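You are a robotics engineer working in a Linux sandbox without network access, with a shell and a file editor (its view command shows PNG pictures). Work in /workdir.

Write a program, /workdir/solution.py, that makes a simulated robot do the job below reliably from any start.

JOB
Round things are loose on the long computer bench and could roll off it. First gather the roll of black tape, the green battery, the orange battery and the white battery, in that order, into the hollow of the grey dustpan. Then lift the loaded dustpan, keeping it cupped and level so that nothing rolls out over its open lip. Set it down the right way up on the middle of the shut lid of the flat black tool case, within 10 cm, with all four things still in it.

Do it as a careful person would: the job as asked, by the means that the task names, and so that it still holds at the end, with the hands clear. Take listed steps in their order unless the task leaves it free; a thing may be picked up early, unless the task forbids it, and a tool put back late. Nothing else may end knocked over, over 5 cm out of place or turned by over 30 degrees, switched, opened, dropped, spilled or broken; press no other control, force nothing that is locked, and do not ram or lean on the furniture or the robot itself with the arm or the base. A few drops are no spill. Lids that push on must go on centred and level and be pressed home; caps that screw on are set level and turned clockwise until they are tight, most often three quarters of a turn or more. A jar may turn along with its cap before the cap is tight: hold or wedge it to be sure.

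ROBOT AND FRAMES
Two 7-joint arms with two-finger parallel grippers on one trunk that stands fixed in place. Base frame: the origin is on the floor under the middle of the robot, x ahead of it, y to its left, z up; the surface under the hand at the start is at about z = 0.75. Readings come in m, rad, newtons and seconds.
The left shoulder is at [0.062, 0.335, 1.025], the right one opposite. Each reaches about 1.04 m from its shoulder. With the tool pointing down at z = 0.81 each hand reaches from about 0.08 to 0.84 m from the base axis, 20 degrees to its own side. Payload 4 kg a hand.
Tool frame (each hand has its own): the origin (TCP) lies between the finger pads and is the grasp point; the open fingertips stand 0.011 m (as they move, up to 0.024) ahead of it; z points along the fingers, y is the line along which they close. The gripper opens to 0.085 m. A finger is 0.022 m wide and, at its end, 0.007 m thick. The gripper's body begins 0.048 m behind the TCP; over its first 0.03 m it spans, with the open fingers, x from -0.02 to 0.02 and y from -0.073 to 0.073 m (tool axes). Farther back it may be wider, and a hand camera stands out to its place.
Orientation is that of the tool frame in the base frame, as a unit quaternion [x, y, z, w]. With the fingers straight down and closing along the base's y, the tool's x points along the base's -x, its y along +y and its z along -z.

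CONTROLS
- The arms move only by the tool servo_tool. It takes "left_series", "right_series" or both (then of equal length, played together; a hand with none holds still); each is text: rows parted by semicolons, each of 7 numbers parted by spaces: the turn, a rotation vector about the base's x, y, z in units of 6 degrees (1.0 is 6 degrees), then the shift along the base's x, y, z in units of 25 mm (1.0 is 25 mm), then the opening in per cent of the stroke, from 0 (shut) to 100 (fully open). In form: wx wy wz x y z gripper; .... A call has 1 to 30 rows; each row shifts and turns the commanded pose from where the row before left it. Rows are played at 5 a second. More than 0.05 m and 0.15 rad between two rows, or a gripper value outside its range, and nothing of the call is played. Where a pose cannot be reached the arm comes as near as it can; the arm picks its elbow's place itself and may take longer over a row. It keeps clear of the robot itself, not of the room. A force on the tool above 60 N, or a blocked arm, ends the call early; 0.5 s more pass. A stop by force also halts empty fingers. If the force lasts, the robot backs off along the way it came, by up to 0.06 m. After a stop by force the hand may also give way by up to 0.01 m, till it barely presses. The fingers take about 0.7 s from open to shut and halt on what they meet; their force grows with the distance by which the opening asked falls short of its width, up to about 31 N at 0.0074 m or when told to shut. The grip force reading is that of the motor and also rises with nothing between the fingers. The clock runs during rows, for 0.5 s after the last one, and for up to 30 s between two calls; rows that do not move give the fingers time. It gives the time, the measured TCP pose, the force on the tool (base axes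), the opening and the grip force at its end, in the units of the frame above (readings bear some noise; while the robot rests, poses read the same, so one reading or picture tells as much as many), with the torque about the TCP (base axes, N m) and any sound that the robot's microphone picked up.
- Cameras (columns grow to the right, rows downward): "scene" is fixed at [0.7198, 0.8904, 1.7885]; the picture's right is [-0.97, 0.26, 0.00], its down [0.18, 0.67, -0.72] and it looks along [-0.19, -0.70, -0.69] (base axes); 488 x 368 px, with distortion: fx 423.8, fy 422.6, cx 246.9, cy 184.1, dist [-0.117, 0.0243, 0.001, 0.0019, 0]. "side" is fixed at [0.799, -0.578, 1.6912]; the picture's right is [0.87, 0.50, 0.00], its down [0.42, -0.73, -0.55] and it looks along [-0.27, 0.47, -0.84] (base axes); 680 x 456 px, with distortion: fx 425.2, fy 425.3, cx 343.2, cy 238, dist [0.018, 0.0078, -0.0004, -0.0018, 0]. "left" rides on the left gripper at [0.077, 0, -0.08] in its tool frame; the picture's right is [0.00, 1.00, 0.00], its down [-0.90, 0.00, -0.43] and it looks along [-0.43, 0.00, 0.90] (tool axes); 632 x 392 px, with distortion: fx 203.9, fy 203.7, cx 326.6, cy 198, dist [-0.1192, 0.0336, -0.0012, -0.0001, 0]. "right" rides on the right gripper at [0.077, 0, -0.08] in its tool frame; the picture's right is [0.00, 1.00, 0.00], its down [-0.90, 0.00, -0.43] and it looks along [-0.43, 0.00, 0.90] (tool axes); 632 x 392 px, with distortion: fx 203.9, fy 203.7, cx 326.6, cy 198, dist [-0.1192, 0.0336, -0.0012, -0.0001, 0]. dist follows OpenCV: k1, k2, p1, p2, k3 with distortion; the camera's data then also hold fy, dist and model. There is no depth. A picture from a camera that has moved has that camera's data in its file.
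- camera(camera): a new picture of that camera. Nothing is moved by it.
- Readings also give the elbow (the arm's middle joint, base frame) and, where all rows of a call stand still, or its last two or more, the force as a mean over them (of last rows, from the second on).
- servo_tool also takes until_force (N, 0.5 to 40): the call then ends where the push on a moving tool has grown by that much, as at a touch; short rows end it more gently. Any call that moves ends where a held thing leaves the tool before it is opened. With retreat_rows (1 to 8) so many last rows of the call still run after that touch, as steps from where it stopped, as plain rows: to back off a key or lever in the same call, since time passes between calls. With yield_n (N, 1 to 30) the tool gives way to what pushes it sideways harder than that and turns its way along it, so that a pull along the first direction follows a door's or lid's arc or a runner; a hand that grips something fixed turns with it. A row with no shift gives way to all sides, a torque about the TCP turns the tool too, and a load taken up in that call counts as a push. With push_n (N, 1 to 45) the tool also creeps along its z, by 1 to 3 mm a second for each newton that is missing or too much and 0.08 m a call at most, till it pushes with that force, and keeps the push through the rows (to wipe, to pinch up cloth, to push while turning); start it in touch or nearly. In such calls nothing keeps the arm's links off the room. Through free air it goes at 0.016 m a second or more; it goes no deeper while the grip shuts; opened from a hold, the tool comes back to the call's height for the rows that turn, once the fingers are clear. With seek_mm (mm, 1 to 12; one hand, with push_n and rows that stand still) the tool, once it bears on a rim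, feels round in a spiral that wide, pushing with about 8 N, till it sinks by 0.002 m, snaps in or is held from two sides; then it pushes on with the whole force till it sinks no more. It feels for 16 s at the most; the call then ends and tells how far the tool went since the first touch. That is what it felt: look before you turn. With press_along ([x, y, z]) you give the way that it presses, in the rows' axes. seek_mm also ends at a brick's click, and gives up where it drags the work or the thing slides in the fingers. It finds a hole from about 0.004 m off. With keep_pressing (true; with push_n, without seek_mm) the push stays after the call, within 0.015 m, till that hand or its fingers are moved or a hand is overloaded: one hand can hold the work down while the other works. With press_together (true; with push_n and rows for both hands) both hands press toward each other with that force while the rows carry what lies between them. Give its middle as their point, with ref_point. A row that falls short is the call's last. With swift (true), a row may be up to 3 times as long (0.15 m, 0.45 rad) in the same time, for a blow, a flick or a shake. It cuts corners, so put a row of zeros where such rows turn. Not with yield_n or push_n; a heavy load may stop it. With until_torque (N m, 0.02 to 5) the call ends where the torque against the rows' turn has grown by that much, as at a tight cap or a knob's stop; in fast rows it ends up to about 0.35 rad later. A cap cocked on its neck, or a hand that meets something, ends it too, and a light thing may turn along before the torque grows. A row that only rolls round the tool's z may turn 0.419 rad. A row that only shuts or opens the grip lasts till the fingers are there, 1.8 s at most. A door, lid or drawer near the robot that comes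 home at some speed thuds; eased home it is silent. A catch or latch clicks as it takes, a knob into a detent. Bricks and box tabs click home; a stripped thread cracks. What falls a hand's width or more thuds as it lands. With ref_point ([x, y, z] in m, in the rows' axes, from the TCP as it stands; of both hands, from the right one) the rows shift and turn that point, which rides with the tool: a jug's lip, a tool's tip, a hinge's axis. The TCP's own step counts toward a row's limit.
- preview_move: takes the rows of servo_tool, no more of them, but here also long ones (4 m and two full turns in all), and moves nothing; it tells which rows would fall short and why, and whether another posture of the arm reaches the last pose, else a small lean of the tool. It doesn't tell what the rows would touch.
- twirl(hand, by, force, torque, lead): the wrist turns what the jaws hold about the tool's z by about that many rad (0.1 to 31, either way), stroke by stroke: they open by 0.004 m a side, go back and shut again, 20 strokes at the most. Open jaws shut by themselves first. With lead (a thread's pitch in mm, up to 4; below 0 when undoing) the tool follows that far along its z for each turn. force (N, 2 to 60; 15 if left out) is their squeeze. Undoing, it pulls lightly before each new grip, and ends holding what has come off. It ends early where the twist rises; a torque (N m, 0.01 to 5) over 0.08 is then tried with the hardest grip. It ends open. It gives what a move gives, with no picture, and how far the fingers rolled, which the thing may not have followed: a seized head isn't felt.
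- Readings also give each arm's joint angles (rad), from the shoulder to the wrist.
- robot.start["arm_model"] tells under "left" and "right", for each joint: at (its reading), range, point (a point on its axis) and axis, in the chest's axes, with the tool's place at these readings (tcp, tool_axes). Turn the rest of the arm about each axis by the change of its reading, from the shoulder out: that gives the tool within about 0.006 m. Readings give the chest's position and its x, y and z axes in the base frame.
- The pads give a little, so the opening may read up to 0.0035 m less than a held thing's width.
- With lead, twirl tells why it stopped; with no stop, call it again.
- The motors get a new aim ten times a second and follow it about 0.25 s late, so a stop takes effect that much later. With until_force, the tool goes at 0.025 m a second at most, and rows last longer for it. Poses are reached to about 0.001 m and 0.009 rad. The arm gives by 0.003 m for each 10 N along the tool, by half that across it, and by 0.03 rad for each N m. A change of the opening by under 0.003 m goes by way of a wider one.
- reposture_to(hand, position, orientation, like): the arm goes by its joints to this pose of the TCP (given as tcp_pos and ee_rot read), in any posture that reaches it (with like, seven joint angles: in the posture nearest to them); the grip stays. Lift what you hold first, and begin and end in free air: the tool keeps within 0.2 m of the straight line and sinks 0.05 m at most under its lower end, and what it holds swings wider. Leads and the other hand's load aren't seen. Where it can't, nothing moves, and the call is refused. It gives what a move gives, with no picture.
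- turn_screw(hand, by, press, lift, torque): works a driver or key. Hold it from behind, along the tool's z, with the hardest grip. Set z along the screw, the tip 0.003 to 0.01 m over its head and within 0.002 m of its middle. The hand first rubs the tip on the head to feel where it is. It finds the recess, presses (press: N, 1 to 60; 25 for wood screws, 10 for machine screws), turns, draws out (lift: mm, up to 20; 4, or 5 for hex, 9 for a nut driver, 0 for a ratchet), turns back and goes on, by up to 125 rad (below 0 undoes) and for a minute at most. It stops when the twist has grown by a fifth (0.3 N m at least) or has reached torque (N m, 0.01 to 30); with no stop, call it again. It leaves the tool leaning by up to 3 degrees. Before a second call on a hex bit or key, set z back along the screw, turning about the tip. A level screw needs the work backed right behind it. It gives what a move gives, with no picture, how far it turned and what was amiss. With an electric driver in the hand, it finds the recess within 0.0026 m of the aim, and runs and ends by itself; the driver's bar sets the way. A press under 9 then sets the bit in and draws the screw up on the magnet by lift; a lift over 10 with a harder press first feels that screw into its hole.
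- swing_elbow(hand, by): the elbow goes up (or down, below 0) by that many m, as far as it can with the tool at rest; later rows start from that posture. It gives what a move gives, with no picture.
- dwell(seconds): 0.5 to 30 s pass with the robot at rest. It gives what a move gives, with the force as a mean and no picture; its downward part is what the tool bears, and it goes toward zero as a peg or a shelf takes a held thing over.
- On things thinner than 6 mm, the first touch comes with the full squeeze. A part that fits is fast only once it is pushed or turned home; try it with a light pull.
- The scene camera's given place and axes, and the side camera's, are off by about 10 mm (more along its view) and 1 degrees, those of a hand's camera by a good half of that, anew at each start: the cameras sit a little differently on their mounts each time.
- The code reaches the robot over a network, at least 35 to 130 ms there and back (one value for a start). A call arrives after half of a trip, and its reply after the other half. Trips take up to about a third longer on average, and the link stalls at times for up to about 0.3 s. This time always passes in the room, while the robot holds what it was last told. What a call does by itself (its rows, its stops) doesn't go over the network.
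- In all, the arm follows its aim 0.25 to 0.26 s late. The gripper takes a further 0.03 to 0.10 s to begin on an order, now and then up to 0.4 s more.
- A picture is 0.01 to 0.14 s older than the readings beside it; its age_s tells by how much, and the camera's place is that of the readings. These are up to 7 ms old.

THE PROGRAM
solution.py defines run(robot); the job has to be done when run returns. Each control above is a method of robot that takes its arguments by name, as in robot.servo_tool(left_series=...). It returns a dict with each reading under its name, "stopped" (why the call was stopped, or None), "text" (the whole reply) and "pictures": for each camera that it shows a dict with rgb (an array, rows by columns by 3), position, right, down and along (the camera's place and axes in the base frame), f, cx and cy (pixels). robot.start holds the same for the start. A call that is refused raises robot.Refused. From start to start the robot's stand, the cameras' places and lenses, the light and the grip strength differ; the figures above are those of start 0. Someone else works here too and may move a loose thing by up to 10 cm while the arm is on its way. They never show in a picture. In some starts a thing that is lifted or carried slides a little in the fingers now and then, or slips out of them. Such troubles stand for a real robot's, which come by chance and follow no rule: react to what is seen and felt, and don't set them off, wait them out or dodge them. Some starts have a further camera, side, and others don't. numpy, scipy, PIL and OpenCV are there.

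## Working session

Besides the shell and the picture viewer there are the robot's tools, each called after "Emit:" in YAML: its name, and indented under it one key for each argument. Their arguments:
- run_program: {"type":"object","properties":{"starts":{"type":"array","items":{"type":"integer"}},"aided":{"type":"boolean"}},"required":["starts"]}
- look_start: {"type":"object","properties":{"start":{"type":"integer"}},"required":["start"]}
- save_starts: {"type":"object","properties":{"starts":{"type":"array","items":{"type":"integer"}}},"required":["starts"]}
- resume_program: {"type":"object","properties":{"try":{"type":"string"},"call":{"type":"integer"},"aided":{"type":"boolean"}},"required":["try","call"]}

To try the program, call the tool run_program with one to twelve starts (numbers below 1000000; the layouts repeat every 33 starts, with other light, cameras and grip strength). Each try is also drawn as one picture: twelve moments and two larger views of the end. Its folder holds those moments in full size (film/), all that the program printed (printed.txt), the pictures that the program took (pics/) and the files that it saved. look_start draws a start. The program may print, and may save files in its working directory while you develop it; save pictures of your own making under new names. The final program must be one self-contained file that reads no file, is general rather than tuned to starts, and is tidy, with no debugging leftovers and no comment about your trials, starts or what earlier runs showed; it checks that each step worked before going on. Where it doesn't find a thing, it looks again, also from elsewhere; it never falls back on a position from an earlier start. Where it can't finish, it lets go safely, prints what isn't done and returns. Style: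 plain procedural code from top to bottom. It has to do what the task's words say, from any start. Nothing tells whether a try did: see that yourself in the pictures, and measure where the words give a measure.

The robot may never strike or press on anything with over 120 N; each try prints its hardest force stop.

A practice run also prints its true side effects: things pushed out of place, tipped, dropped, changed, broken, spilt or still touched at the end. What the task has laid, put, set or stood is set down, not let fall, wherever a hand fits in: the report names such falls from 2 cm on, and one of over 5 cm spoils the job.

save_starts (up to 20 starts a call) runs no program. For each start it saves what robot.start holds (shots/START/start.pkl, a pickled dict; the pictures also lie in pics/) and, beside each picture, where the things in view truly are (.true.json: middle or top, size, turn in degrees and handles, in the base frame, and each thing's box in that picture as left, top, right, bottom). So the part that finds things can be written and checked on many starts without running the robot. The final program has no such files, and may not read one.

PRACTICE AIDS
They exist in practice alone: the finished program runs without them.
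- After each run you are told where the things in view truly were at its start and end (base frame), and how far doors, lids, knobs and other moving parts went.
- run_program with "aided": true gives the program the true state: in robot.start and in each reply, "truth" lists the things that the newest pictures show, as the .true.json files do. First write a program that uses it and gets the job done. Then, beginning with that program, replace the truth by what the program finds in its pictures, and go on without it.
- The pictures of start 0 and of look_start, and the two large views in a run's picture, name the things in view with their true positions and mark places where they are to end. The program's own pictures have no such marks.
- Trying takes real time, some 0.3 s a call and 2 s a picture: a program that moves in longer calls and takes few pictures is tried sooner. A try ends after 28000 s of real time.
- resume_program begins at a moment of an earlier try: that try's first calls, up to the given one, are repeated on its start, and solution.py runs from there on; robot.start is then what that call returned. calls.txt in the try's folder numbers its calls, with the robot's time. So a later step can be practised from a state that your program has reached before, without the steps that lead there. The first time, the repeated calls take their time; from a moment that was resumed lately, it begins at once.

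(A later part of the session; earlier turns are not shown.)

View /workdir/dev/a.png

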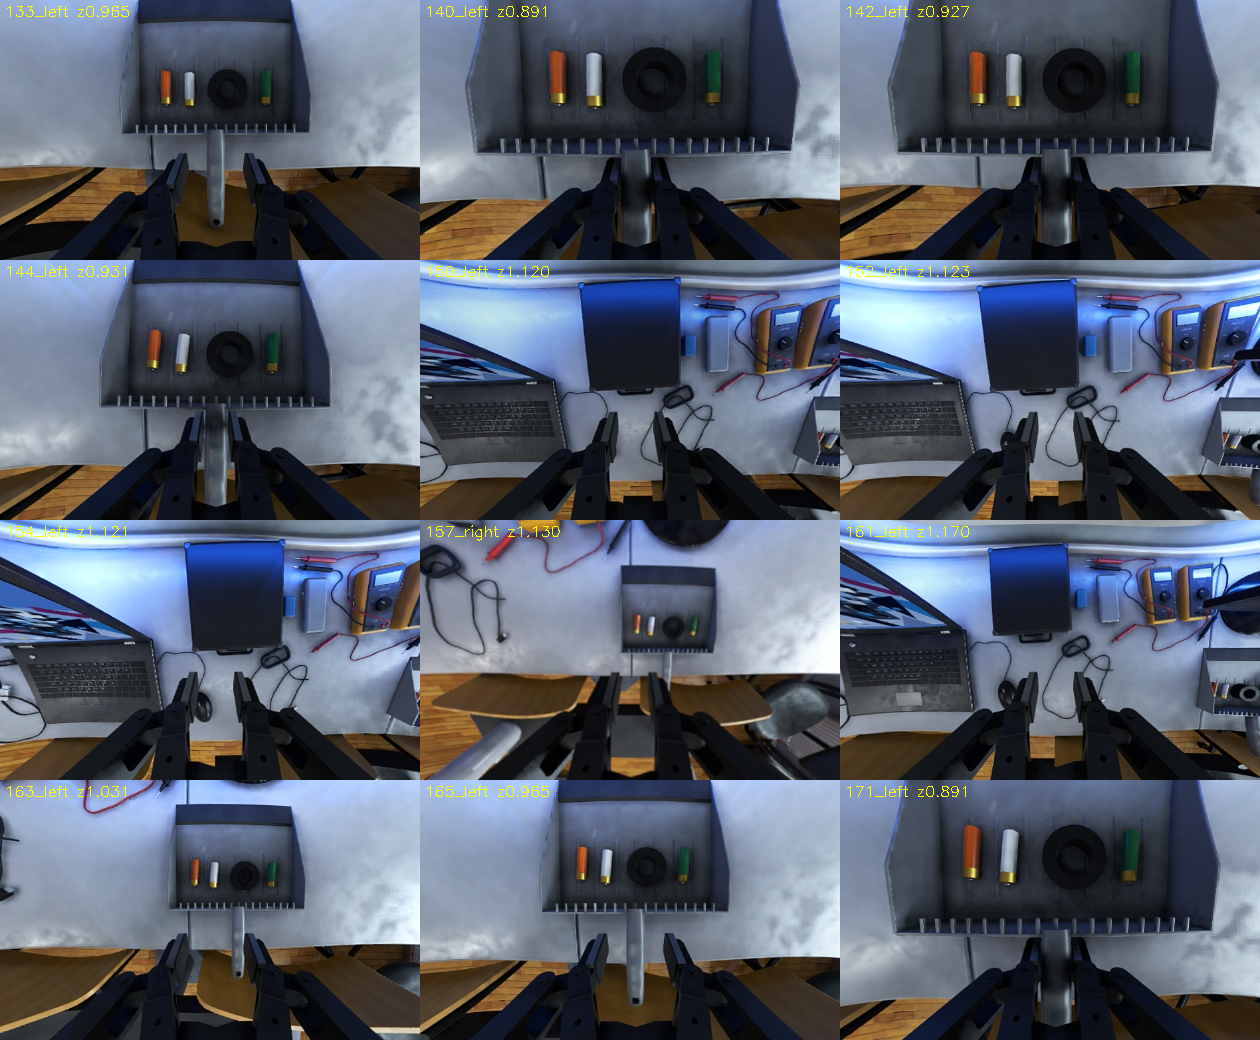

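View /workdir/dev/b.png

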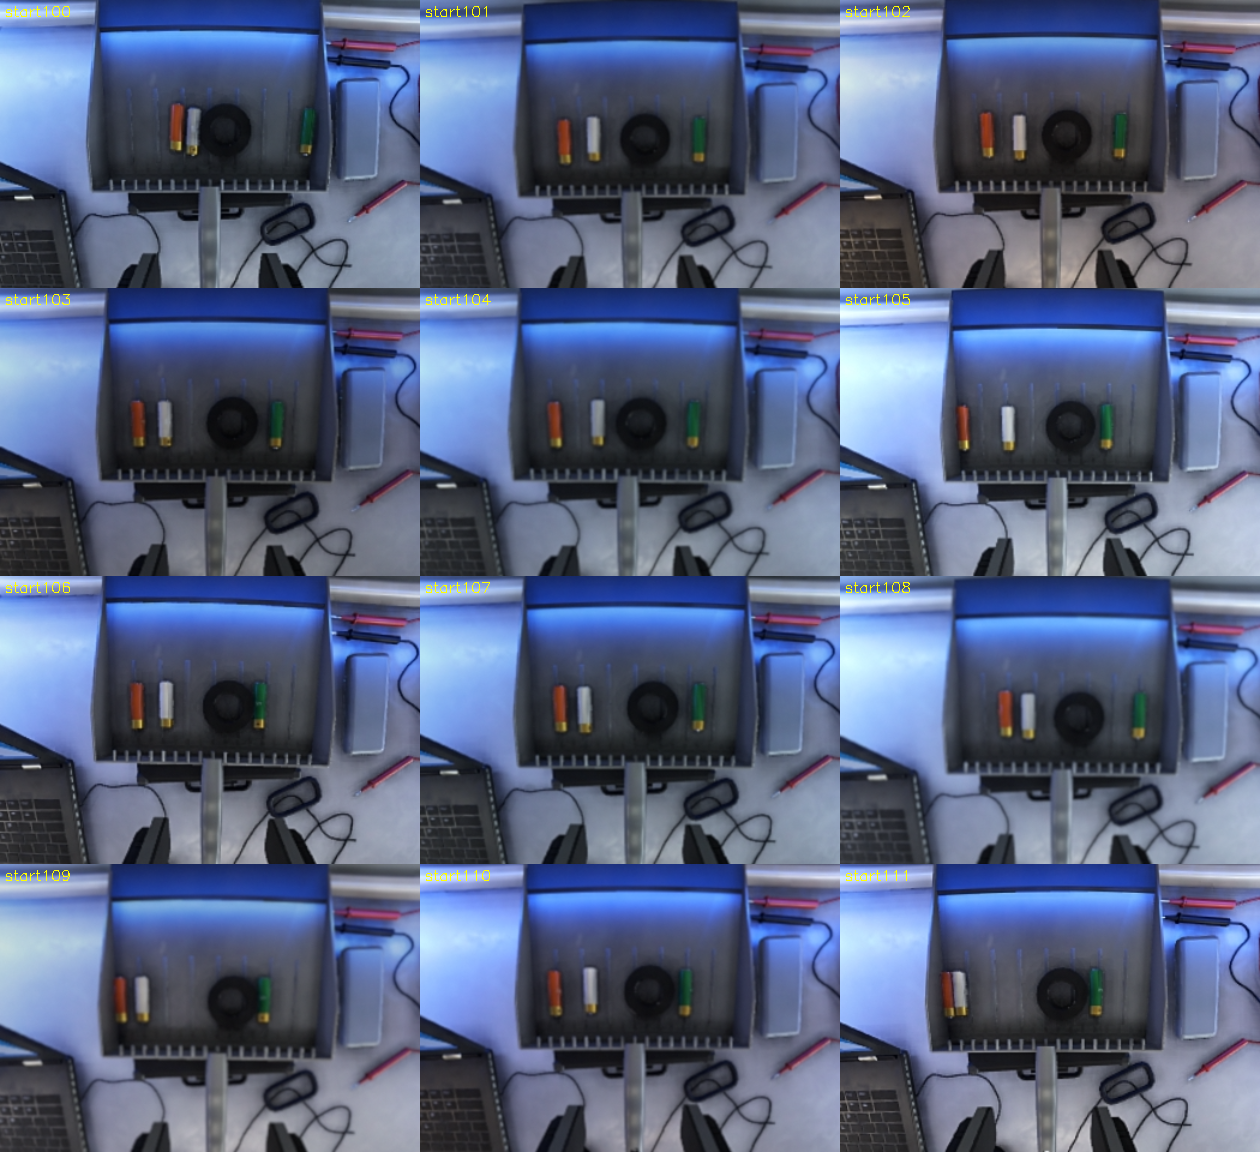

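Emit:
run_program:
  starts: [2001,3517,4242,7780,15013,26404,58111,90210,123457,404041,650002,987654]

```text
start 2001: the program ran to its end; ended at 375 s after 186 calls; force stops 0; side effects: none; picture: runs/017_start2001/film.png
truly, at the start (base frame, m): insulating tape middle [0.43, 0.0, 0.759], turned -90.0 degrees; dustpan top [0.48, -0.391, 0.755], turned 0.0 degrees; green cell middle [0.406, -0.165, 0.757], turned -10.0 degrees; orange cell middle [0.521, -0.054, 0.757], turned -20.0 degrees; white cell middle [0.533, -0.162, 0.757], turned 30.0 degrees; dustpan middle [0.442, -0.391, 0.782], turned 0.0 degrees; tool case lid middle [0.792, 0.315, 0.811], turned to -0.0 degrees (shut 0.0, open 100.0); monitor middle [0.781, -0.402, 0.942], turned -95.0 degrees; cable plug middle [0.457, 0.108, 0.754], turned -55.0 degrees; black meter probe middle [0.695, -0.254, 0.757], turned 145.0 degrees; red test lead middle [0.678, -0.127, 0.757]; thin data cable middle [0.531, 0.178, 0.752]; strap buckle middle [0.642, 0.188, 0.757], turned -66.0 degrees; far yellow multimeter dial dial middle [0.805, -0.192, 0.793], turned to 0.0 degrees (shut 0.0, open 120.0); red meter probe middle [0.679, 0.044, 0.757], turned 125.0 degrees; monitor cord middle [0.86, -0.36, 0.864]
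truly, at the end (base frame, m): insulating tape middle [0.766, 0.293, 0.841], turned -90.0 degrees; dustpan top [0.79, 0.311, 0.833], turned 0.0 degrees; green cell middle [0.769, 0.224, 0.839], turned 88.0 degrees; orange cell middle [0.765, 0.368, 0.839], turned 90.0 degrees; white cell middle [0.767, 0.334, 0.839], turned 89.0 degrees; dustpan middle [0.752, 0.311, 0.86], turned 0.0 degrees; tool case lid middle [0.792, 0.315, 0.811], turned to -0.0 degrees (shut 0.0, open 100.0); black tool case middle [0.779, 0.314, 0.771], turned -87.0 degrees; strap buckle middle [0.642, 0.188, 0.757], turned -66.0 degrees; blue card reader middle [0.78, 0.178, 0.77], turned -87.0 degrees; mouse cord middle [0.623, 0.439, 0.753]; thin data cable middle [0.531, 0.178, 0.752]; mouse middle [0.482, 0.401, 0.768], turned -78.0 degrees; power bank middle [0.786, 0.093, 0.762], turned -85.0 degrees; red meter probe middle [0.679, 0.044, 0.757], turned 125.0 degrees; rear black meter probe middle [0.883, 0.106, 0.757], turned 89.0 degrees
truly, parts that move: tool case lid turns from 0 (shut) to 100 (open) degrees: -0 at the start, -0 to -0 on the way, -0 at the end; far yellow multimeter dial dial turns from 0 (shut) to 120 (open) degrees: 0 at the start, 0 to 0 on the way, 0 at the end; near yellow multimeter dial dial turns from 0 (shut) to 120 (open) degrees: 0 at the start, 0 to 0 on the way, 0 at the end; monitor power button slides from 0 (shut) to 3 (open) mm: -0 at the start, -0 to -0 on the way, -0 at the end
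Done: the dustpan stands on the tool case with all four things in it.

start 3517: the program ran to its end; ended at 334 s after 166 calls; force stops 0; side effects: none; picture: runs/017_start3517/film.png
truly, at the start (base frame, m): insulating tape middle [0.43, 0.1, 0.759], turned -90.0 degrees; dustpan top [0.48, -0.291, 0.755], turned 0.0 degrees; green cell middle [0.406, -0.065, 0.757], turned -10.0 degrees; orange cell middle [0.521, 0.046, 0.757], turned -20.0 degrees; white cell middle [0.533, -0.062, 0.757], turned 30.0 degrees; dustpan middle [0.442, -0.291, 0.782], turned 0.0 degrees; tool case lid middle [0.792, 0.415, 0.811], turned to -0.0 degrees (shut 0.0, open 100.0); monitor middle [0.781, -0.302, 0.942], turned -95.0 degrees; cable plug middle [0.457, 0.208, 0.754], turned -55.0 degrees; thin data cable middle [0.531, 0.278, 0.752]; strap buckle middle [0.642, 0.288, 0.757], turned -66.0 degrees; red meter probe middle [0.679, 0.144, 0.757], turned 125.0 degrees; black meter probe middle [0.695, -0.154, 0.757], turned 145.0 degrees; red test lead middle [0.678, -0.027, 0.757]; blue card reader middle [0.78, 0.278, 0.77], turned -87.0 degrees; power bank middle [0.786, 0.193, 0.762], turned -85.0 degrees
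truly, at the end (base frame, m): insulating tape middle [0.768, 0.392, 0.841], turned -85.0 degrees; dustpan top [0.788, 0.409, 0.833], turned 0.0 degrees; green cell middle [0.766, 0.346, 0.839], turned -98.0 degrees; orange cell middle [0.765, 0.516, 0.839], turned 89.0 degrees; white cell middle [0.766, 0.481, 0.839], turned 88.0 degrees; dustpan middle [0.75, 0.409, 0.86], turned 0.0 degrees; tool case lid middle [0.792, 0.415, 0.811], turned to -0.0 degrees (shut 0.0, open 100.0); black tool case middle [0.779, 0.414, 0.771], turned -87.0 degrees; strap buckle middle [0.642, 0.288, 0.757], turned -66.0 degrees; blue card reader middle [0.78, 0.278, 0.77], turned -87.0 degrees; mouse cord middle [0.623, 0.539, 0.753]; thin data cable middle [0.531, 0.278, 0.752]; mouse middle [0.482, 0.501, 0.768], turned -78.0 degrees; power bank middle [0.786, 0.193, 0.762], turned -85.0 degrees; red meter probe middle [0.679, 0.144, 0.757], turned 125.0 degrees; rear black meter probe middle [0.883, 0.206, 0.757], turned 89.0 degrees
truly, parts that move: tool case lid turns from 0 (shut) to 100 (open) degrees: -0 at the start, -0 to -0 on the way, -0 at the end; monitor power button slides from 0 (shut) to 3 (open) mm: -0 at the start, -0 to -0 on the way, -0 at the end; near yellow multimeter dial dial turns from 0 (shut) to 120 (open) degrees: 0 at the start, 0 to 0 on the way, 0 at the end; far yellow multimeter dial dial turns from 0 (shut) to 120 (open) degrees: 0 at the start, 0 to 0 on the way, 0 at the end
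Done: the dustpan stands on the tool case with all four things in it.

start 4242: the program ran to its end; ended at 381 s after 198 calls; force stops 0; side effects: none; picture: runs/017_start4242/film.png
truly, at the start (base frame, m): insulating tape middle [0.43, 0.0, 0.759], turned -90.0 degrees; dustpan top [0.48, -0.391, 0.755], turned 0.0 degrees; green cell middle [0.406, -0.165, 0.757], turned -10.0 degrees; orange cell middle [0.521, -0.054, 0.757], turned -20.0 degrees; white cell middle [0.533, -0.162, 0.757], turned 30.0 degrees; dustpan middle [0.442, -0.391, 0.782], turned 0.0 degrees; tool case lid middle [0.792, 0.315, 0.811], turned to -0.0 degrees (shut 0.0, open 100.0); monitor middle [0.781, -0.402, 0.942], turned -95.0 degrees; cable plug middle [0.457, 0.108, 0.754], turned -55.0 degrees; thin data cable middle [0.531, 0.178, 0.752]; strap buckle middle [0.642, 0.188, 0.757], turned -66.0 degrees; red meter probe middle [0.679, 0.044, 0.757], turned 125.0 degrees
truly, at the end (base frame, m): insulating tape middle [0.769, 0.293, 0.841], turned -90.0 degrees; dustpan top [0.793, 0.31, 0.833], turned 0.0 degrees; green cell middle [0.771, 0.254, 0.839], turned 90.0 degrees; orange cell middle [0.772, 0.409, 0.839], turned 90.0 degrees; white cell middle [0.772, 0.371, 0.839], turned 90.0 degrees; dustpan middle [0.755, 0.31, 0.86], turned 0.0 degrees; tool case lid middle [0.792, 0.315, 0.811], turned to -0.0 degrees (shut 0.0, open 100.0); black tool case middle [0.779, 0.314, 0.771], turned -87.0 degrees; strap buckle middle [0.642, 0.188, 0.757], turned -66.0 degrees; blue card reader middle [0.78, 0.178, 0.77], turned -87.0 degrees; mouse cord middle [0.623, 0.439, 0.753]; thin data cable middle [0.531, 0.178, 0.752]; mouse middle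 [0.482, 0.401, 0.768], turned -78.0 degrees; power bank middle [0.786, 0.093, 0.762], turned -85.0 degrees; red meter probe middle [0.679, 0.044, 0.757], turned 125.0 degrees; rear black meter probe middle [0.883, 0.106, 0.757], turned 89.0 degrees
truly, parts that move: tool case lid turns from 0 (shut) to 100 (open) degrees: -0 at the start, -0 to -0 on the way, -0 at the end; near yellow multimeter dial dial turns from 0 (shut) to 120 (open) degrees: 0 at the start, 0 to 0 on the way, 0 at the end; monitor power button slides from 0 (shut) to 3 (open) mm: -0 at the start, -0 to -0 on the way, -0 at the end; far yellow multimeter dial dial turns from 0 (shut) to 120 (open) degrees: 0 at the start, 0 to 0 on the way, 0 at the end
Done: the dustpan stands on the tool case with all four things in it.

start 7780: the program ran to its end; ended at 346 s after 165 calls; force stops 0; side effects: none; picture: runs/017_start7780/film.png
truly, at the start (base frame, m): insulating tape middle [0.43, 0.05, 0.759], turned -90.0 degrees; dustpan top [0.48, -0.341, 0.755], turned 0.0 degrees; green cell middle [0.406, -0.115, 0.757], turned -10.0 degrees; orange cell middle [0.521, -0.004, 0.757], turned -20.0 degrees; white cell middle [0.533, -0.112, 0.757], turned 30.0 degrees; dustpan middle [0.442, -0.341, 0.782], turned 0.0 degrees; tool case lid middle [0.792, 0.365, 0.811], turned to -0.0 degrees (shut 0.0, open 100.0); monitor middle [0.781, -0.352, 0.942], turned -95.0 degrees; cable plug middle [0.457, 0.158, 0.754], turned -55.0 degrees; thin data cable middle [0.531, 0.228, 0.752]; strap buckle middle [0.642, 0.238, 0.757], turned -66.0 degrees; red meter probe middle [0.679, 0.094, 0.757], turned 125.0 degrees; black meter probe middle [0.695, -0.204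, 0.757], turned 145.0 degrees
truly, at the end (base frame, m): insulating tape middle [0.767, 0.343, 0.841], turned -90.0 degrees; dustpan top [0.793, 0.359, 0.833], turned 0.0 degrees; green cell middle [0.77, 0.305, 0.839], turned 91.0 degrees; orange cell middle [0.768, 0.461, 0.839], turned 91.0 degrees; white cell middle [0.768, 0.422, 0.839], turned 91.0 degrees; dustpan middle [0.755, 0.359, 0.86], turned 0.0 degrees; tool case lid middle [0.792, 0.365, 0.811], turned to -0.0 degrees (shut 0.0, open 100.0); black tool case middle [0.779, 0.364, 0.771], turned -87.0 degrees; strap buckle middle [0.642, 0.238, 0.757], turned -66.0 degrees; blue card reader middle [0.78, 0.228, 0.77], turned -87.0 degrees; mouse cord middle [0.623, 0.489, 0.753]; thin data cable middle [0.531, 0.228, 0.752]; mouse middle [0.482, 0.451, 0.768], turned -78.0 degrees; power bank middle [0.786, 0.143, 0.762], turned -85.0 degrees; red meter probe middle [0.679, 0.094, 0.757], turned 125.0 degrees; rear black meter probe middle [0.883, 0.156, 0.757], turned 89.0 degrees
truly, parts that move: tool case lid turns from 0 (shut) to 100 (open) degrees: -0 at the start, -0 to -0 on the way, -0 at the end; near yellow multimeter dial dial turns from 0 (shut) to 120 (open) degrees: 0 at the start, 0 to 0 on the way, 0 at the end; monitor power button slides from 0 (shut) to 3 (open) mm: -0 at the start, -0 to -0 on the way, -0 at the end; far yellow multimeter dial dial turns from 0 (shut) to 120 (open) degrees: 0 at the start, 0 to 0 on the way, 0 at the end
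Done: the dustpan stands on the tool case with all four things in it.

start 15013: the program ran to its end; ended at 392 s after 188 calls; force stops 0; side effects: none; picture: runs/017_start15013/film.png
truly, at the start (base frame, m): insulating tape middle [0.43, 0.05, 0.759], turned -90.0 degrees; dustpan top [0.48, -0.341, 0.755], turned 0.0 degrees; green cell middle [0.406, -0.115, 0.757], turned -10.0 degrees; orange cell middle [0.521, -0.004, 0.757], turned -20.0 degrees; white cell middle [0.533, -0.112, 0.757], turned 30.0 degrees; dustpan middle [0.442, -0.341, 0.782], turned 0.0 degrees; tool case lid middle [0.792, 0.365, 0.811], turned to -0.0 degrees (shut 0.0, open 100.0); monitor middle [0.781, -0.352, 0.942], turned -95.0 degrees; cable plug middle [0.457, 0.158, 0.754], turned -55.0 degrees; thin data cable middle [0.531, 0.228, 0.752]; black meter probe middle [0.695, -0.204, 0.757], turned 145.0 degrees; strap buckle middle [0.642, 0.238, 0.757], turned -66.0 degrees; red meter probe middle [0.679, 0.094, 0.757], turned 125.0 degrees; red test lead middle [0.678, -0.077, 0.757]; monitor cord middle [0.86, -0.31, 0.864]
truly, at the end (base frame, m): insulating tape middle [0.771, 0.344, 0.841], turned -89.0 degrees; dustpan top [0.793, 0.359, 0.833], turned 0.0 degrees; green cell middle [0.771, 0.307, 0.839], turned 92.0 degrees; orange cell middle [0.769, 0.467, 0.839], turned 86.0 degrees; white cell middle [0.771, 0.397, 0.839], turned -91.0 degrees; dustpan middle [0.755, 0.359, 0.86], turned 0.0 degrees; tool case lid middle [0.792, 0.365, 0.811], turned to -0.0 degrees (shut 0.0, open 100.0); black tool case middle [0.779, 0.364, 0.771], turned -87.0 degrees; strap buckle middle [0.642, 0.238, 0.757], turned -66.0 degrees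; mouse cord middle [0.623, 0.489, 0.753]; thin data cable middle [0.531, 0.228, 0.752]; mouse middle [0.482, 0.451, 0.768], turned -78.0 degrees; power bank middle [0.786, 0.143, 0.762], turned -85.0 degrees; red meter probe middle [0.679, 0.094, 0.757], turned 125.0 degrees; rear black meter probe middle [0.883, 0.156, 0.757], turned 89.0 degrees; cable plug middle [0.457, 0.158, 0.754], turned -55.0 degrees
truly, parts that move: tool case lid turns from 0 (shut) to 100 (open) degrees: -0 at the start, -0 to -0 on the way, -0 at the end; near yellow multimeter dial dial turns from 0 (shut) to 120 (open) degrees: 0 at the start, 0 to 0 on the way, 0 at the end; monitor power button slides from 0 (shut) to 3 (open) mm: -0 at the start, -0 to -0 on the way, -0 at the end; far yellow multimeter dial dial turns from 0 (shut) to 120 (open) degrees: 0 at the start, 0 to 0 on the way, 0 at the end; big laptop lid turns from 0 (shut) to 135 (open) degrees: 113 at the start, 113 to 113 on the way, 113 at the end
Done: the dustpan stands on the tool case with all four things in it.

start 26404: the program ran to its end; ended at 342 s after 164 calls; force stops 0; side effects: none; picture: runs/017_start26404/film.png
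truly, at the start (base frame, m): insulating tape middle [0.43, 0.1, 0.759], turned -90.0 degrees; dustpan top [0.48, -0.29, 0.755], turned 0.0 degrees; green cell middle [0.406, -0.065, 0.757], turned -10.0 degrees; orange cell middle [0.521, 0.046, 0.757], turned -20.0 degrees; white cell middle [0.533, -0.062, 0.757], turned 30.0 degrees; dustpan middle [0.442, -0.291, 0.782], turned 0.0 degrees; tool case lid middle [0.792, 0.415, 0.811], turned to -0.0 degrees (shut 0.0, open 100.0); cable plug middle [0.456, 0.208, 0.754], turned -55.0 degrees; thin data cable middle [0.531, 0.278, 0.752]; monitor middle [0.781, -0.302, 0.942], turned -95.0 degrees; strap buckle middle [0.642, 0.288, 0.757], turned -66.0 degrees; red meter probe middle [0.679, 0.144, 0.757], turned 125.0 degrees
truly, at the end (base frame, m): insulating tape middle [0.769, 0.396, 0.841], turned -90.0 degrees; dustpan top [0.791, 0.41, 0.833], turned 0.0 degrees; green cell middle [0.768, 0.347, 0.839], turned -91.0 degrees; orange cell middle [0.766, 0.494, 0.839], turned -91.0 degrees; white cell middle [0.767, 0.461, 0.839], turned -91.0 degrees; dustpan middle [0.753, 0.41, 0.86], turned 0.0 degrees; tool case lid middle [0.792, 0.415, 0.811], turned to -0.0 degrees (shut 0.0, open 100.0); black tool case middle [0.779, 0.414, 0.771], turned -87.0 degrees; strap buckle middle [0.642, 0.289, 0.757], turned -67.0 degrees; blue card reader middle [0.78, 0.278, 0.77], turned -87.0 degrees; mouse cord middle [0.623, 0.539, 0.753]; thin data cable middle [0.531, 0.278, 0.752]; mouse middle [0.482, 0.501, 0.768], turned -78.0 degrees; power bank middle [0.786, 0.194, 0.762], turned -85.0 degrees; red meter probe middle [0.678, 0.144, 0.757], turned 124.0 degrees; rear black meter probe middle [0.883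, 0.206, 0.757], turned 89.0 degrees
truly, parts that move: tool case lid turns from 0 (shut) to 100 (open) degrees: -0 at the start, -0 to -0 on the way, -0 at the end; near yellow multimeter dial dial turns from 0 (shut) to 120 (open) degrees: 0 at the start, 0 to 0 on the way, 0 at the end; monitor power button slides from 0 (shut) to 3 (open) mm: -0 at the start, -0 to -0 on the way, -0 at the end; far yellow multimeter dial dial turns from 0 (shut) to 120 (open) degrees: 0 at the start, 0 to 0 on the way, 0 at the end
Done: the dustpan stands on the tool case with all four things in it.

start 58111: the program ran to its end; ended at 336 s after 166 calls; force stops 0; side effects: none; picture: runs/017_start58111/film.png
truly, at the start (base frame, m): insulating tape middle [0.43, 0.05, 0.759], turned -90.0 degrees; dustpan top [0.48, -0.341, 0.755], turned 0.0 degrees; green cell middle [0.406, -0.115, 0.757], turned -10.0 degrees; orange cell middle [0.521, -0.004, 0.757], turned -20.0 degrees; white cell middle [0.533, -0.112, 0.757], turned 30.0 degrees; dustpan middle [0.442, -0.341, 0.782], turned 0.0 degrees; tool case lid middle [0.792, 0.365, 0.811], turned to -0.0 degrees (shut 0.0, open 100.0); monitor middle [0.781, -0.352, 0.942], turned -95.0 degrees; cable plug middle [0.457, 0.158, 0.754], turned -55.0 degrees; thin data cable middle [0.531, 0.228, 0.752]; strap buckle middle [0.642, 0.238, 0.757], turned -66.0 degrees; red meter probe middle [0.679, 0.094, 0.757], turned 125.0 degrees; black meter probe middle [0.695, -0.204, 0.757], turned 145.0 degrees
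truly, at the end (base frame, m): insulating tape middle [0.77, 0.342, 0.841], turned -90.0 degrees; dustpan top [0.793, 0.358, 0.833], turned 0.0 degrees; green cell middle [0.773, 0.306, 0.839], turned 90.0 degrees; orange cell middle [0.77, 0.471, 0.839], turned -90.0 degrees; white cell middle [0.771, 0.45, 0.839], turned -91.0 degrees; dustpan middle [0.755, 0.358, 0.86], turned 0.0 degrees; tool case lid middle [0.792, 0.365, 0.811], turned to -0.0 degrees (shut 0.0, open 100.0); black tool case middle [0.779, 0.364, 0.771], turned -87.0 degrees; strap buckle middle [0.642, 0.238, 0.757], turned -66.0 degrees; blue card reader middle [0.78, 0.228, 0.77], turned -87.0 degrees; mouse cord middle [0.623, 0.489, 0.753]; thin data cable middle [0.531, 0.228, 0.752]; mouse middle [0.482, 0.451, 0.768], turned -78.0 degrees; power bank middle [0.786, 0.143, 0.762], turned -85.0 degrees; red meter probe middle [0.679, 0.094, 0.757], turned 125.0 degrees; rear black meter probe middle [0.883, 0.156, 0.757], turned 89.0 degrees
truly, parts that move: tool case lid turns from 0 (shut) to 100 (open) degrees: -0 at the start, -0 to -0 on the way, -0 at the end; near yellow multimeter dial dial turns from 0 (shut) to 120 (open) degrees: 0 at the start, 0 to 0 on the way, 0 at the end; monitor power button slides from 0 (shut) to 3 (open) mm: -0 at the start, -0 to -0 on the way, -0 at the end; far yellow multimeter dial dial turns from 0 (shut) to 120 (open) degrees: 0 at the start, 0 to 0 on the way, 0 at the end
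Done: the dustpan stands on the tool case with all four things in it.

start 90210: the program ran to its end; ended at 431 s after 219 calls; force stops 0; side effects: none; picture: runs/017_start90210/film.png
truly, at the start (base frame, m): insulating tape middle [0.43, 0.0, 0.759], turned -90.0 degrees; dustpan top [0.48, -0.391, 0.755], turned 0.0 degrees; green cell middle [0.406, -0.165, 0.757], turned -10.0 degrees; orange cell middle [0.521, -0.054, 0.757], turned -20.0 degrees; white cell middle [0.533, -0.162, 0.757], turned 30.0 degrees; dustpan middle [0.442, -0.391, 0.782], turned 0.0 degrees; tool case lid middle [0.792, 0.315, 0.811], turned to -0.0 degrees (shut 0.0, open 100.0); monitor middle [0.781, -0.402, 0.942], turned -95.0 degrees; cable plug middle [0.457, 0.108, 0.754], turned -55.0 degrees; thin data cable middle [0.531, 0.178, 0.752]; black meter probe middle [0.695, -0.254, 0.757], turned 145.0 degrees; red test lead middle [0.678, -0.127, 0.757]; strap buckle middle [0.642, 0.188, 0.757], turned -66.0 degrees; red meter probe middle [0.679, 0.044, 0.757], turned 125.0 degrees; far yellow multimeter dial dial middle [0.805, -0.192, 0.793], turned to 0.0 degrees (shut 0.0, open 120.0); monitor cord middle [0.86, -0.36, 0.864]
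truly, at the end (base frame, m): insulating tape middle [0.771, 0.298, 0.841], turned -92.0 degrees; dustpan top [0.792, 0.311, 0.833], turned 0.0 degrees; green cell middle [0.772, 0.262, 0.839], turned 90.0 degrees; orange cell middle [0.772, 0.392, 0.839], turned -92.0 degrees; white cell middle [0.773, 0.367, 0.839], turned 91.0 degrees; dustpan middle [0.755, 0.311, 0.86], turned 0.0 degrees; tool case lid middle [0.792, 0.315, 0.811], turned to -0.0 degrees (shut 0.0, open 100.0); black tool case middle [0.779, 0.314, 0.771], turned -87.0 degrees; strap buckle middle [0.642, 0.188, 0.757], turned -66.0 degrees; blue card reader middle [0.78, 0.178, 0.77], turned -87.0 degrees; mouse cord middle [0.623, 0.439, 0.753]; thin data cable middle [0.531, 0.178, 0.752]; mouse middle [0.482, 0.401, 0.768], turned -78.0 degrees; power bank middle [0.786, 0.093, 0.762], turned -85.0 degrees; monitor power button middle [0.707, -0.615, 0.841], slid to -0.0 (shut 0.0, open 0.003); red meter probe middle [0.679, 0.044, 0.757], turned 125.0 degrees
truly, parts that move: tool case lid turns from 0 (shut) to 100 (open) degrees: -0 at the start, -0 to -0 on the way, -0 at the end; far yellow multimeter dial dial turns from 0 (shut) to 120 (open) degrees: 0 at the start, 0 to 0 on the way, 0 at the end; monitor power button slides from 0 (shut) to 3 (open) mm: -0 at the start, -0 to -0 on the way, -0 at the end; near yellow multimeter dial dial turns from 0 (shut) to 120 (open) degrees: 0 at the start, 0 to 0 on the way, 0 at the end; big laptop lid turns from 0 (shut) to 135 (open) degrees: 113 at the start, 113 to 113 on the way, 113 at the end
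Done: the dustpan stands on the tool case with all four things in it.

start 123457: the program ran to its end; ended at 332 s after 167 calls; force stops 0; side effects: none; picture: runs/017_start123457/film.png
truly, at the start (base frame, m): insulating tape middle [0.43, 0.1, 0.759], turned -90.0 degrees; dustpan top [0.48, -0.291, 0.755], turned 0.0 degrees; green cell middle [0.406, -0.065, 0.757], turned -10.0 degrees; orange cell middle [0.521, 0.046, 0.757], turned -20.0 degrees; white cell middle [0.533, -0.062, 0.757], turned 30.0 degrees; dustpan middle [0.442, -0.291, 0.782], turned 0.0 degrees; tool case lid middle [0.792, 0.415, 0.811], turned to -0.0 degrees (shut 0.0, open 100.0); cable plug middle [0.457, 0.208, 0.754], turned -55.0 degrees; thin data cable middle [0.531, 0.278, 0.752]; strap buckle middle [0.642, 0.288, 0.757], turned -66.0 degrees; red meter probe middle [0.679, 0.144, 0.757], turned 125.0 degrees; monitor middle [0.781, -0.302, 0.942], turned -95.0 degrees; blue card reader middle [0.78, 0.278, 0.77], turned -87.0 degrees; power bank middle [0.786, 0.193, 0.762], turned -85.0 degrees; red test lead middle [0.678, -0.027, 0.757]; mouse middle [0.482, 0.501, 0.768], turned -78.0 degrees
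truly, at the end (base frame, m): insulating tape middle [0.769, 0.39, 0.841], turned -90.0 degrees; dustpan top [0.791, 0.409, 0.833], turned 0.0 degrees; green cell middle [0.772, 0.355, 0.839], turned 91.0 degrees; orange cell middle [0.771, 0.498, 0.839], turned 90.0 degrees; white cell middle [0.772, 0.47, 0.839], turned 90.0 degrees; dustpan middle [0.754, 0.409, 0.86], turned 0.0 degrees; tool case lid middle [0.792, 0.415, 0.811], turned to -0.0 degrees (shut 0.0, open 100.0); black tool case middle [0.779, 0.414, 0.771], turned -87.0 degrees; strap buckle middle [0.642, 0.288, 0.757], turned -66.0 degrees; blue card reader middle [0.78, 0.278, 0.77], turned -87.0 degrees; mouse cord middle [0.623, 0.539, 0.753]; thin data cable middle [0.531, 0.278, 0.752]; mouse middle [0.482, 0.501, 0.768], turned -78.0 degrees; power bank middle [0.786, 0.193, 0.762], turned -85.0 degrees; red meter probe middle [0.679, 0.144, 0.757], turned 125.0 degrees; rear black meter probe middle [0.883, 0.206, 0.757], turned 89.0 degrees
truly, parts that move: tool case lid turns from 0 (shut) to 100 (open) degrees: -0 at the start, -0 to -0 on the way, -0 at the end; monitor power button slides from 0 (shut) to 3 (open) mm: -0 at the start, -0 to -0 on the way, -0 at the end; near yellow multimeter dial dial turns from 0 (shut) to 120 (open) degrees: 0 at the start, 0 to 0 on the way, 0 at the end; far yellow multimeter dial dial turns from 0 (shut) to 120 (open) degrees: 0 at the start, 0 to 0 on the way, 0 at the end
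Done: the dustpan stands on the tool case with all four things in it.

start 404041: the program ran to its end; ended at 339 s after 164 calls; force stops 0; side effects: none; picture: runs/017_start404041/film.png
truly, at the start (base frame, m): insulating tape middle [0.43, 0.1, 0.759], turned -90.0 degrees; dustpan top [0.48, -0.291, 0.755], turned 0.0 degrees; green cell middle [0.406, -0.065, 0.757], turned -10.0 degrees; orange cell middle [0.521, 0.046, 0.757], turned -20.0 degrees; white cell middle [0.533, -0.062, 0.757], turned 30.0 degrees; dustpan middle [0.442, -0.291, 0.782], turned 0.0 degrees; tool case lid middle [0.792, 0.415, 0.811], turned to -0.0 degrees (shut 0.0, open 100.0); cable plug middle [0.457, 0.208, 0.754], turned -55.0 degrees; monitor middle [0.781, -0.302, 0.942], turned -95.0 degrees; thin data cable middle [0.531, 0.278, 0.752]; strap buckle middle [0.642, 0.288, 0.757], turned -66.0 degrees
truly, at the end (base frame, m): insulating tape middle [0.767, 0.388, 0.841], turned -90.0 degrees; dustpan top [0.791, 0.405, 0.833], turned 0.0 degrees; green cell middle [0.768, 0.352, 0.839], turned 90.0 degrees; orange cell middle [0.768, 0.517, 0.839], turned -89.0 degrees; white cell middle [0.769, 0.478, 0.839], turned -48.0 degrees; dustpan middle [0.753, 0.405, 0.86], turned 0.0 degrees; tool case lid middle [0.792, 0.415, 0.811], turned to -0.0 degrees (shut 0.0, open 100.0); black tool case middle [0.779, 0.414, 0.771], turned -87.0 degrees; strap buckle middle [0.642, 0.288, 0.757], turned -66.0 degrees; blue card reader middle [0.78, 0.278, 0.77], turned -87.0 degrees; mouse cord middle [0.623, 0.539, 0.753]; thin data cable middle [0.531, 0.278, 0.752]; mouse middle [0.482, 0.501, 0.768], turned -78.0 degrees; power bank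 middle [0.786, 0.193, 0.762], turned -85.0 degrees; red meter probe middle [0.679, 0.144, 0.757], turned 125.0 degrees; rear black meter probe middle [0.883, 0.206, 0.757], turned 89.0 degrees
truly, parts that move: tool case lid turns from 0 (shut) to 100 (open) degrees: -0 at the start, -0 to -0 on the way, -0 at the end; near yellow multimeter dial dial turns from 0 (shut) to 120 (open) degrees: 0 at the start, 0 to 0 on the way, 0 at the end; monitor power button slides from 0 (shut) to 3 (open) mm: -0 at the start, -0 to -0 on the way, -0 at the end; far yellow multimeter dial dial turns from 0 (shut) to 120 (open) degrees: 0 at the start, 0 to 0 on the way, 0 at the end
Done: the dustpan stands on the tool case with all four things in it.

start 650002: the program ran to its end; ended at 345 s after 171 calls; force stops 0; side effects: none; picture: runs/017_start650002/film.png
truly, at the start (base frame, m): insulating tape middle [0.43, 0.1, 0.759], turned -90.0 degrees; dustpan top [0.48, -0.291, 0.755], turned 0.0 degrees; green cell middle [0.406, -0.065, 0.757], turned -10.0 degrees; orange cell middle [0.521, 0.046, 0.757], turned -20.0 degrees; white cell middle [0.533, -0.062, 0.757], turned 30.0 degrees; dustpan middle [0.442, -0.291, 0.782], turned 0.0 degrees; tool case lid middle [0.792, 0.415, 0.811], turned to -0.0 degrees (shut 0.0, open 100.0); monitor middle [0.781, -0.302, 0.942], turned -95.0 degrees; cable plug middle [0.457, 0.208, 0.754], turned -55.0 degrees; thin data cable middle [0.531, 0.278, 0.752]; black meter probe middle [0.695, -0.154, 0.757], turned 145.0 degrees; strap buckle middle [0.642, 0.288, 0.757], turned -66.0 degrees; red meter probe middle [0.679, 0.144, 0.757], turned 125.0 degrees; monitor cord middle [0.86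, -0.26, 0.864]; red test lead middle [0.678, -0.027, 0.757]
truly, at the end (base frame, m): insulating tape middle [0.768, 0.394, 0.841], turned -95.0 degrees; dustpan top [0.791, 0.41, 0.833], turned 0.0 degrees; green cell middle [0.769, 0.355, 0.839], turned 90.0 degrees; orange cell middle [0.767, 0.518, 0.839], turned 89.0 degrees; white cell middle [0.765, 0.479, 0.839], turned 90.0 degrees; dustpan middle [0.754, 0.41, 0.86], turned 0.0 degrees; tool case lid middle [0.792, 0.415, 0.811], turned to -0.0 degrees (shut 0.0, open 100.0); black tool case middle [0.779, 0.414, 0.771], turned -87.0 degrees; strap buckle middle [0.642, 0.288, 0.757], turned -66.0 degrees; mouse cord middle [0.623, 0.539, 0.753]; thin data cable middle [0.531, 0.278, 0.752]; mouse middle [0.482, 0.501, 0.768], turned -78.0 degrees; power bank middle [0.786, 0.193, 0.762], turned -85.0 degrees; red meter probe middle [0.679, 0.144, 0.757], turned 125.0 degrees; rear black meter probe middle [0.883, 0.206, 0.757], turned 89.0 degrees; cable plug middle [0.457, 0.208, 0.754], turned -55.0 degrees
truly, parts that move: tool case lid turns from 0 (shut) to 100 (open) degrees: -0 at the start, -0 to -0 on the way, -0 at the end; near yellow multimeter dial dial turns from 0 (shut) to 120 (open) degrees: 0 at the start, 0 to 0 on the way, 0 at the end; monitor power button slides from 0 (shut) to 3 (open) mm: -0 at the start, -0 to -0 on the way, -0 at the end; far yellow multimeter dial dial turns from 0 (shut) to 120 (open) degrees: 0 at the start, 0 to 0 on the way, 0 at the end
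Done: the dustpan stands on the tool case with all four things in it.

start 987654: the program ran to its end; ended at 331 s after 160 calls; force stops 0; side effects: none; picture: runs/017_start987654/film.png
truly, at the start (base frame, m): insulating tape middle [0.43, 0.05, 0.759], turned -90.0 degrees; dustpan top [0.48, -0.341, 0.755], turned 0.0 degrees; green cell middle [0.406, -0.115, 0.757], turned -10.0 degrees; orange cell middle [0.521, -0.004, 0.757], turned -20.0 degrees; white cell middle [0.533, -0.112, 0.757], turned 30.0 degrees; dustpan middle [0.442, -0.341, 0.782], turned 0.0 degrees; tool case lid middle [0.792, 0.365, 0.811], turned to -0.0 degrees (shut 0.0, open 100.0); cable plug middle [0.457, 0.158, 0.754], turned -55.0 degrees; thin data cable middle [0.531, 0.228, 0.752]; monitor middle [0.781, -0.352, 0.942], turned -95.0 degrees; strap buckle middle [0.642, 0.238, 0.757], turned -66.0 degrees; red meter probe middle [0.679, 0.094, 0.757], turned 125.0 degrees; red test lead middle [0.678, -0.077, 0.757]; mouse middle [0.482, 0.451, 0.768], turned -78.0 degrees
truly, at the end (base frame, m): insulating tape middle [0.767, 0.342, 0.841], turned -90.0 degrees; dustpan top [0.791, 0.359, 0.833], turned 0.0 degrees; green cell middle [0.77, 0.265, 0.839], turned 89.0 degrees; orange cell middle [0.768, 0.417, 0.839], turned 89.0 degrees; white cell middle [0.766, 0.388, 0.839], turned -88.0 degrees; dustpan middle [0.753, 0.359, 0.86], turned 0.0 degrees; tool case lid middle [0.792, 0.365, 0.811], turned to -0.0 degrees (shut 0.0, open 100.0); black tool case middle [0.779, 0.364, 0.771], turned -87.0 degrees; strap buckle middle [0.642, 0.238, 0.757], turned -66.0 degrees; blue card reader middle [0.78, 0.228, 0.77], turned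 -87.0 degrees; mouse cord middle [0.623, 0.489, 0.753]; thin data cable middle [0.531, 0.228, 0.752]; mouse middle [0.482, 0.451, 0.768], turned -78.0 degrees; power bank middle [0.786, 0.143, 0.762], turned -85.0 degrees; red meter probe middle [0.679, 0.094, 0.757], turned 125.0 degrees; rear black meter probe middle [0.883, 0.156, 0.757], turned 89.0 degrees
truly, parts that move: tool case lid turns from 0 (shut) to 100 (open) degrees: -0 at the start, -0 to -0 on the way, -0 at the end; near yellow multimeter dial dial turns from 0 (shut) to 120 (open) degrees: 0 at the start, 0 to 0 on the way, 0 at the end; monitor power button slides from 0 (shut) to 3 (open) mm: -0 at the start, -0 to -0 on the way, -0 at the end; far yellow multimeter dial dial turns from 0 (shut) to 120 (open) degrees: 0 at the start, 0 to 0 on the way, 0 at the end
Done: the dustpan stands on the tool case with all four things in it.
```

```bash
cd /workdir && python3 - <<'EOF'
import glob,json,os,cv2,numpy as np
def tile(f,t,crop=False):
    im=cv2.imread(f); im=cv2.resize(im[20:260,150:500] if crop else im,(316,196)); cv2.putText(im,t,(4,14),0,0.45,(0,255,255),1); return im
ends=[]
for r in sorted(glob.glob('runs/017_*')):
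    fs=sorted(glob.glob(r+'/pics/*.json')); out=[]
    for f in fs[16:]:
        j=json.load(open(f)); a=j['along']
        out.append(os.path.basename(f).split('_')[1][0]+'%.0f'%(np.degrees(np.arctan2(np.hypot(*a[:2])*np.sign(-(np.array(j['down'][:2])@a[:2])),-a[2]))+25.6))
    print(r[9:],len(fs),' '.join(out))
    ends.append(tile(sorted(glob.glob(r+'/pics/*_left.png'))[-1],r[9:],True))
cv2.imwrite('dev/b.png',np.vstack([np.hstack(ends[i:i+4]) for i in range(0,12,4)]))
EOF
md5sum solution.py runs/016_start100/solution.py runs/017_start987654/solution.py
```

```text
start123457 53 r8 r0 r0 r8 r0 r-0 r8 r0 r0 r8 r-0 r0 r8 l20 l21 l20 l20 l24 l25 l25 l25 l25 l25 l25 l25 l25 l25 l25 l25 r58 l25 l25 l25 l25 l25 l21 l12
start15013 63 r8 r-0 r0 r8 r0 r-0 r8 r0 r0 r8 r0 r-0 r8 l20 l20 l20 l20 l24 l12 l12 l12 r8 l20 l21 l20 l20 l23 l25 l24 l24 l24 l24 l24 l24 l24 l24 l25 l24 r58 l24 l24 l27 l28 l28 l28 l24 l12
start2001 61 r8 r0 r0 r8 r0 r-0 r8 r0 r-0 r8 r0 r-0 r8 r4 r4 r4 r8 r8 r8 r8 r8 r8 r8 r8 r4 r8 l20 l20 l20 l20 l24 l24 l24 l24 l24 l24 l24 r58 l24 l24 l24 l24 l24 l20 l12
start26404 54 r8 r0 r-0 r8 r0 r-0 r8 r-0 r-0 r8 r1 r0 r8 l20 l20 l20 l20 l24 l25 l24 l24 l25 l25 l24 l24 l24 l25 l25 l25 l35 r57 l36 l36 l35 l35 l36 l32 l12
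start3517 54 r8 r-0 r-0 r8 r-0 r-0 r8 r0 r0 r8 r0 r0 r8 l20 l20 l20 l20 l24 l25 l26 l39 l40 l39 l39 l40 l39 l40 l39 l40 l40 r58 l40 l39 l40 l39 l40 l36 l12
start404041 55 r8 r0 r0 r8 r0 r-0 r8 r-0 r-0 r8 r0 r-0 r8 l20 l20 l20 l20 l24 l24 l24 l24 l24 l24 l23 l24 l28 l27 l28 l28 l28 l30 r58 l31 l30 l30 l31 l31 l27 l12
start4242 64 r8 r0 r0 r8 r0 r0 r8 r0 r0 r8 r0 r1 r8 r4 r4 r4 r7 r8 r8 r8 r8 r8 r8 r8 r4 r6 r8 l20 l20 l20 l20 l24 l24 l24 l24 l24 l24 l25 r58 l24 l24 l24 l28 l28 l28 l31 l27 l12
start58111 53 r8 r0 r0 r8 r0 r0 r8 r1 r0 r8 r-0 r0 r8 l20 l20 l20 l20 l24 l25 l24 l24 l24 l24 l24 l24 l24 l24 l24 l25 r58 l24 l25 l25 l25 l25 l21 l12
start650002 55 r8 r0 r8 r0 r0 r8 r0 r0 r8 r0 r0 r8 r-0 r0 r8 l20 l20 l21 l20 l24 l24 l24 l24 l24 l24 l24 l24 l24 l24 l24 l24 r57 l24 l24 l24 l24 l24 l20 l12
start7780 54 r8 r0 r-0 r8 r0 r0 r8 r0 r0 r8 r0 r0 r8 l20 l20 l20 l20 l24 l24 l27 l27 l27 l26 l27 l27 l27 l27 l27 l27 l27 r58 l27 l27 l27 l27 l27 l23 l12
start90210 72 r8 r0 r0 r8 r1 r-0 r8 r0 r-0 r8 r0 r-0 r8 r4 r4 r4 r8 r8 r8 r8 r8 r8 r8 r8 r5 r8 l20 l20 l20 l20 l24 l12 l12 l12 r8 l20 l20 l20 l20 l24 l29 l28 l29 l29 l29 l29 l29 l28 r58 l29 l29 l29 l29 l29 l25 l12
start987654 53 r8 r0 r0 r8 r0 r-0 r8 r0 r-0 r8 r0 r-0 r8 l20 l20 l20 l20 l24 l24 l24 l24 l24 l24 l24 l24 l24 l24 l24 l24 r58 l24 l24 l24 l24 l24 l20 l12
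71a097477be973d2c4a725fda8e24ecf  solution.py
71a097477be973d2c4a725fda8e24ecf  runs/016_start100/solution.py
71a097477be973d2c4a725fda8e24ecf  runs/017_start987654/solution.py
```

View /workdir/dev/b.png

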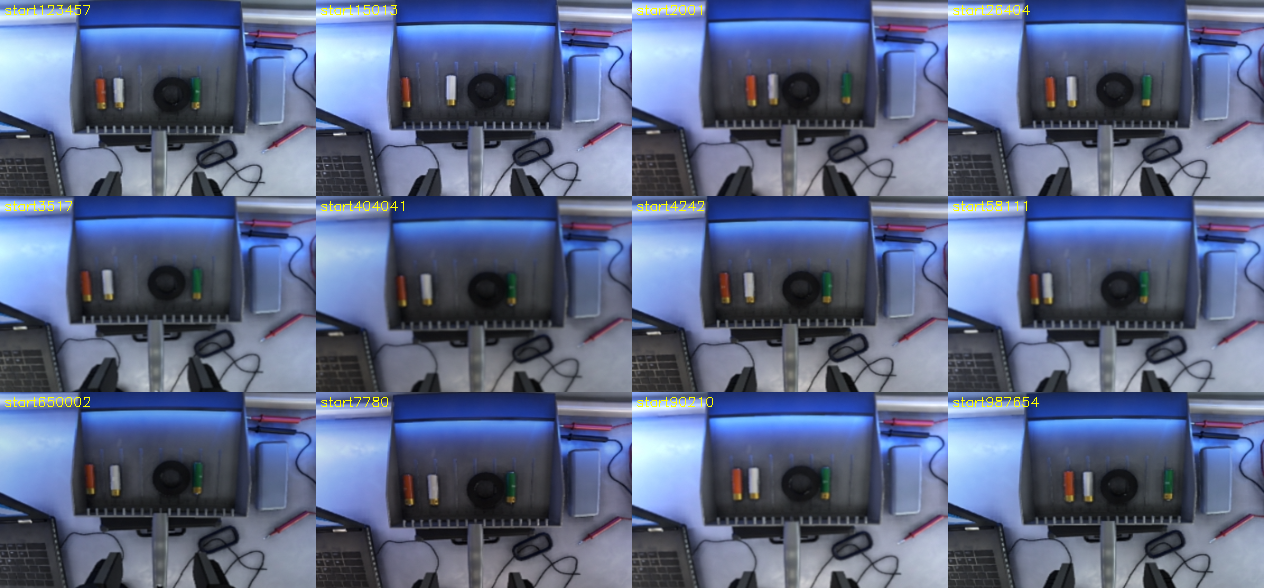

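```bash
cd /workdir && python3 - <<'EOF'
import glob,json,os,cv2,numpy as np
rows=[]
for r,idx in (('15013',(32,33,37,40)),('90210',(45,46,50,53)),('650002',(16,17,18,19))):
    fs=sorted(glob.glob(f'runs/017_start{r}/pics/*.png')); row=[]
    for i in idx:
        im=cv2.resize(cv2.imread(fs[i]),(380,236)); j=json.load(open(fs[i][:-3]+'json'))
        cv2.putText(im,r+' '+os.path.basename(fs[i])[:-4]+' z%.3f'%j['position'][2],(4,14),0,0.45,(0,255,255),1); row.append(im)
    rows.append(np.hstack(row))
cv2.imwrite('dev/a.png',np.vstack(rows))
EOF
```

```text
(no output)
```

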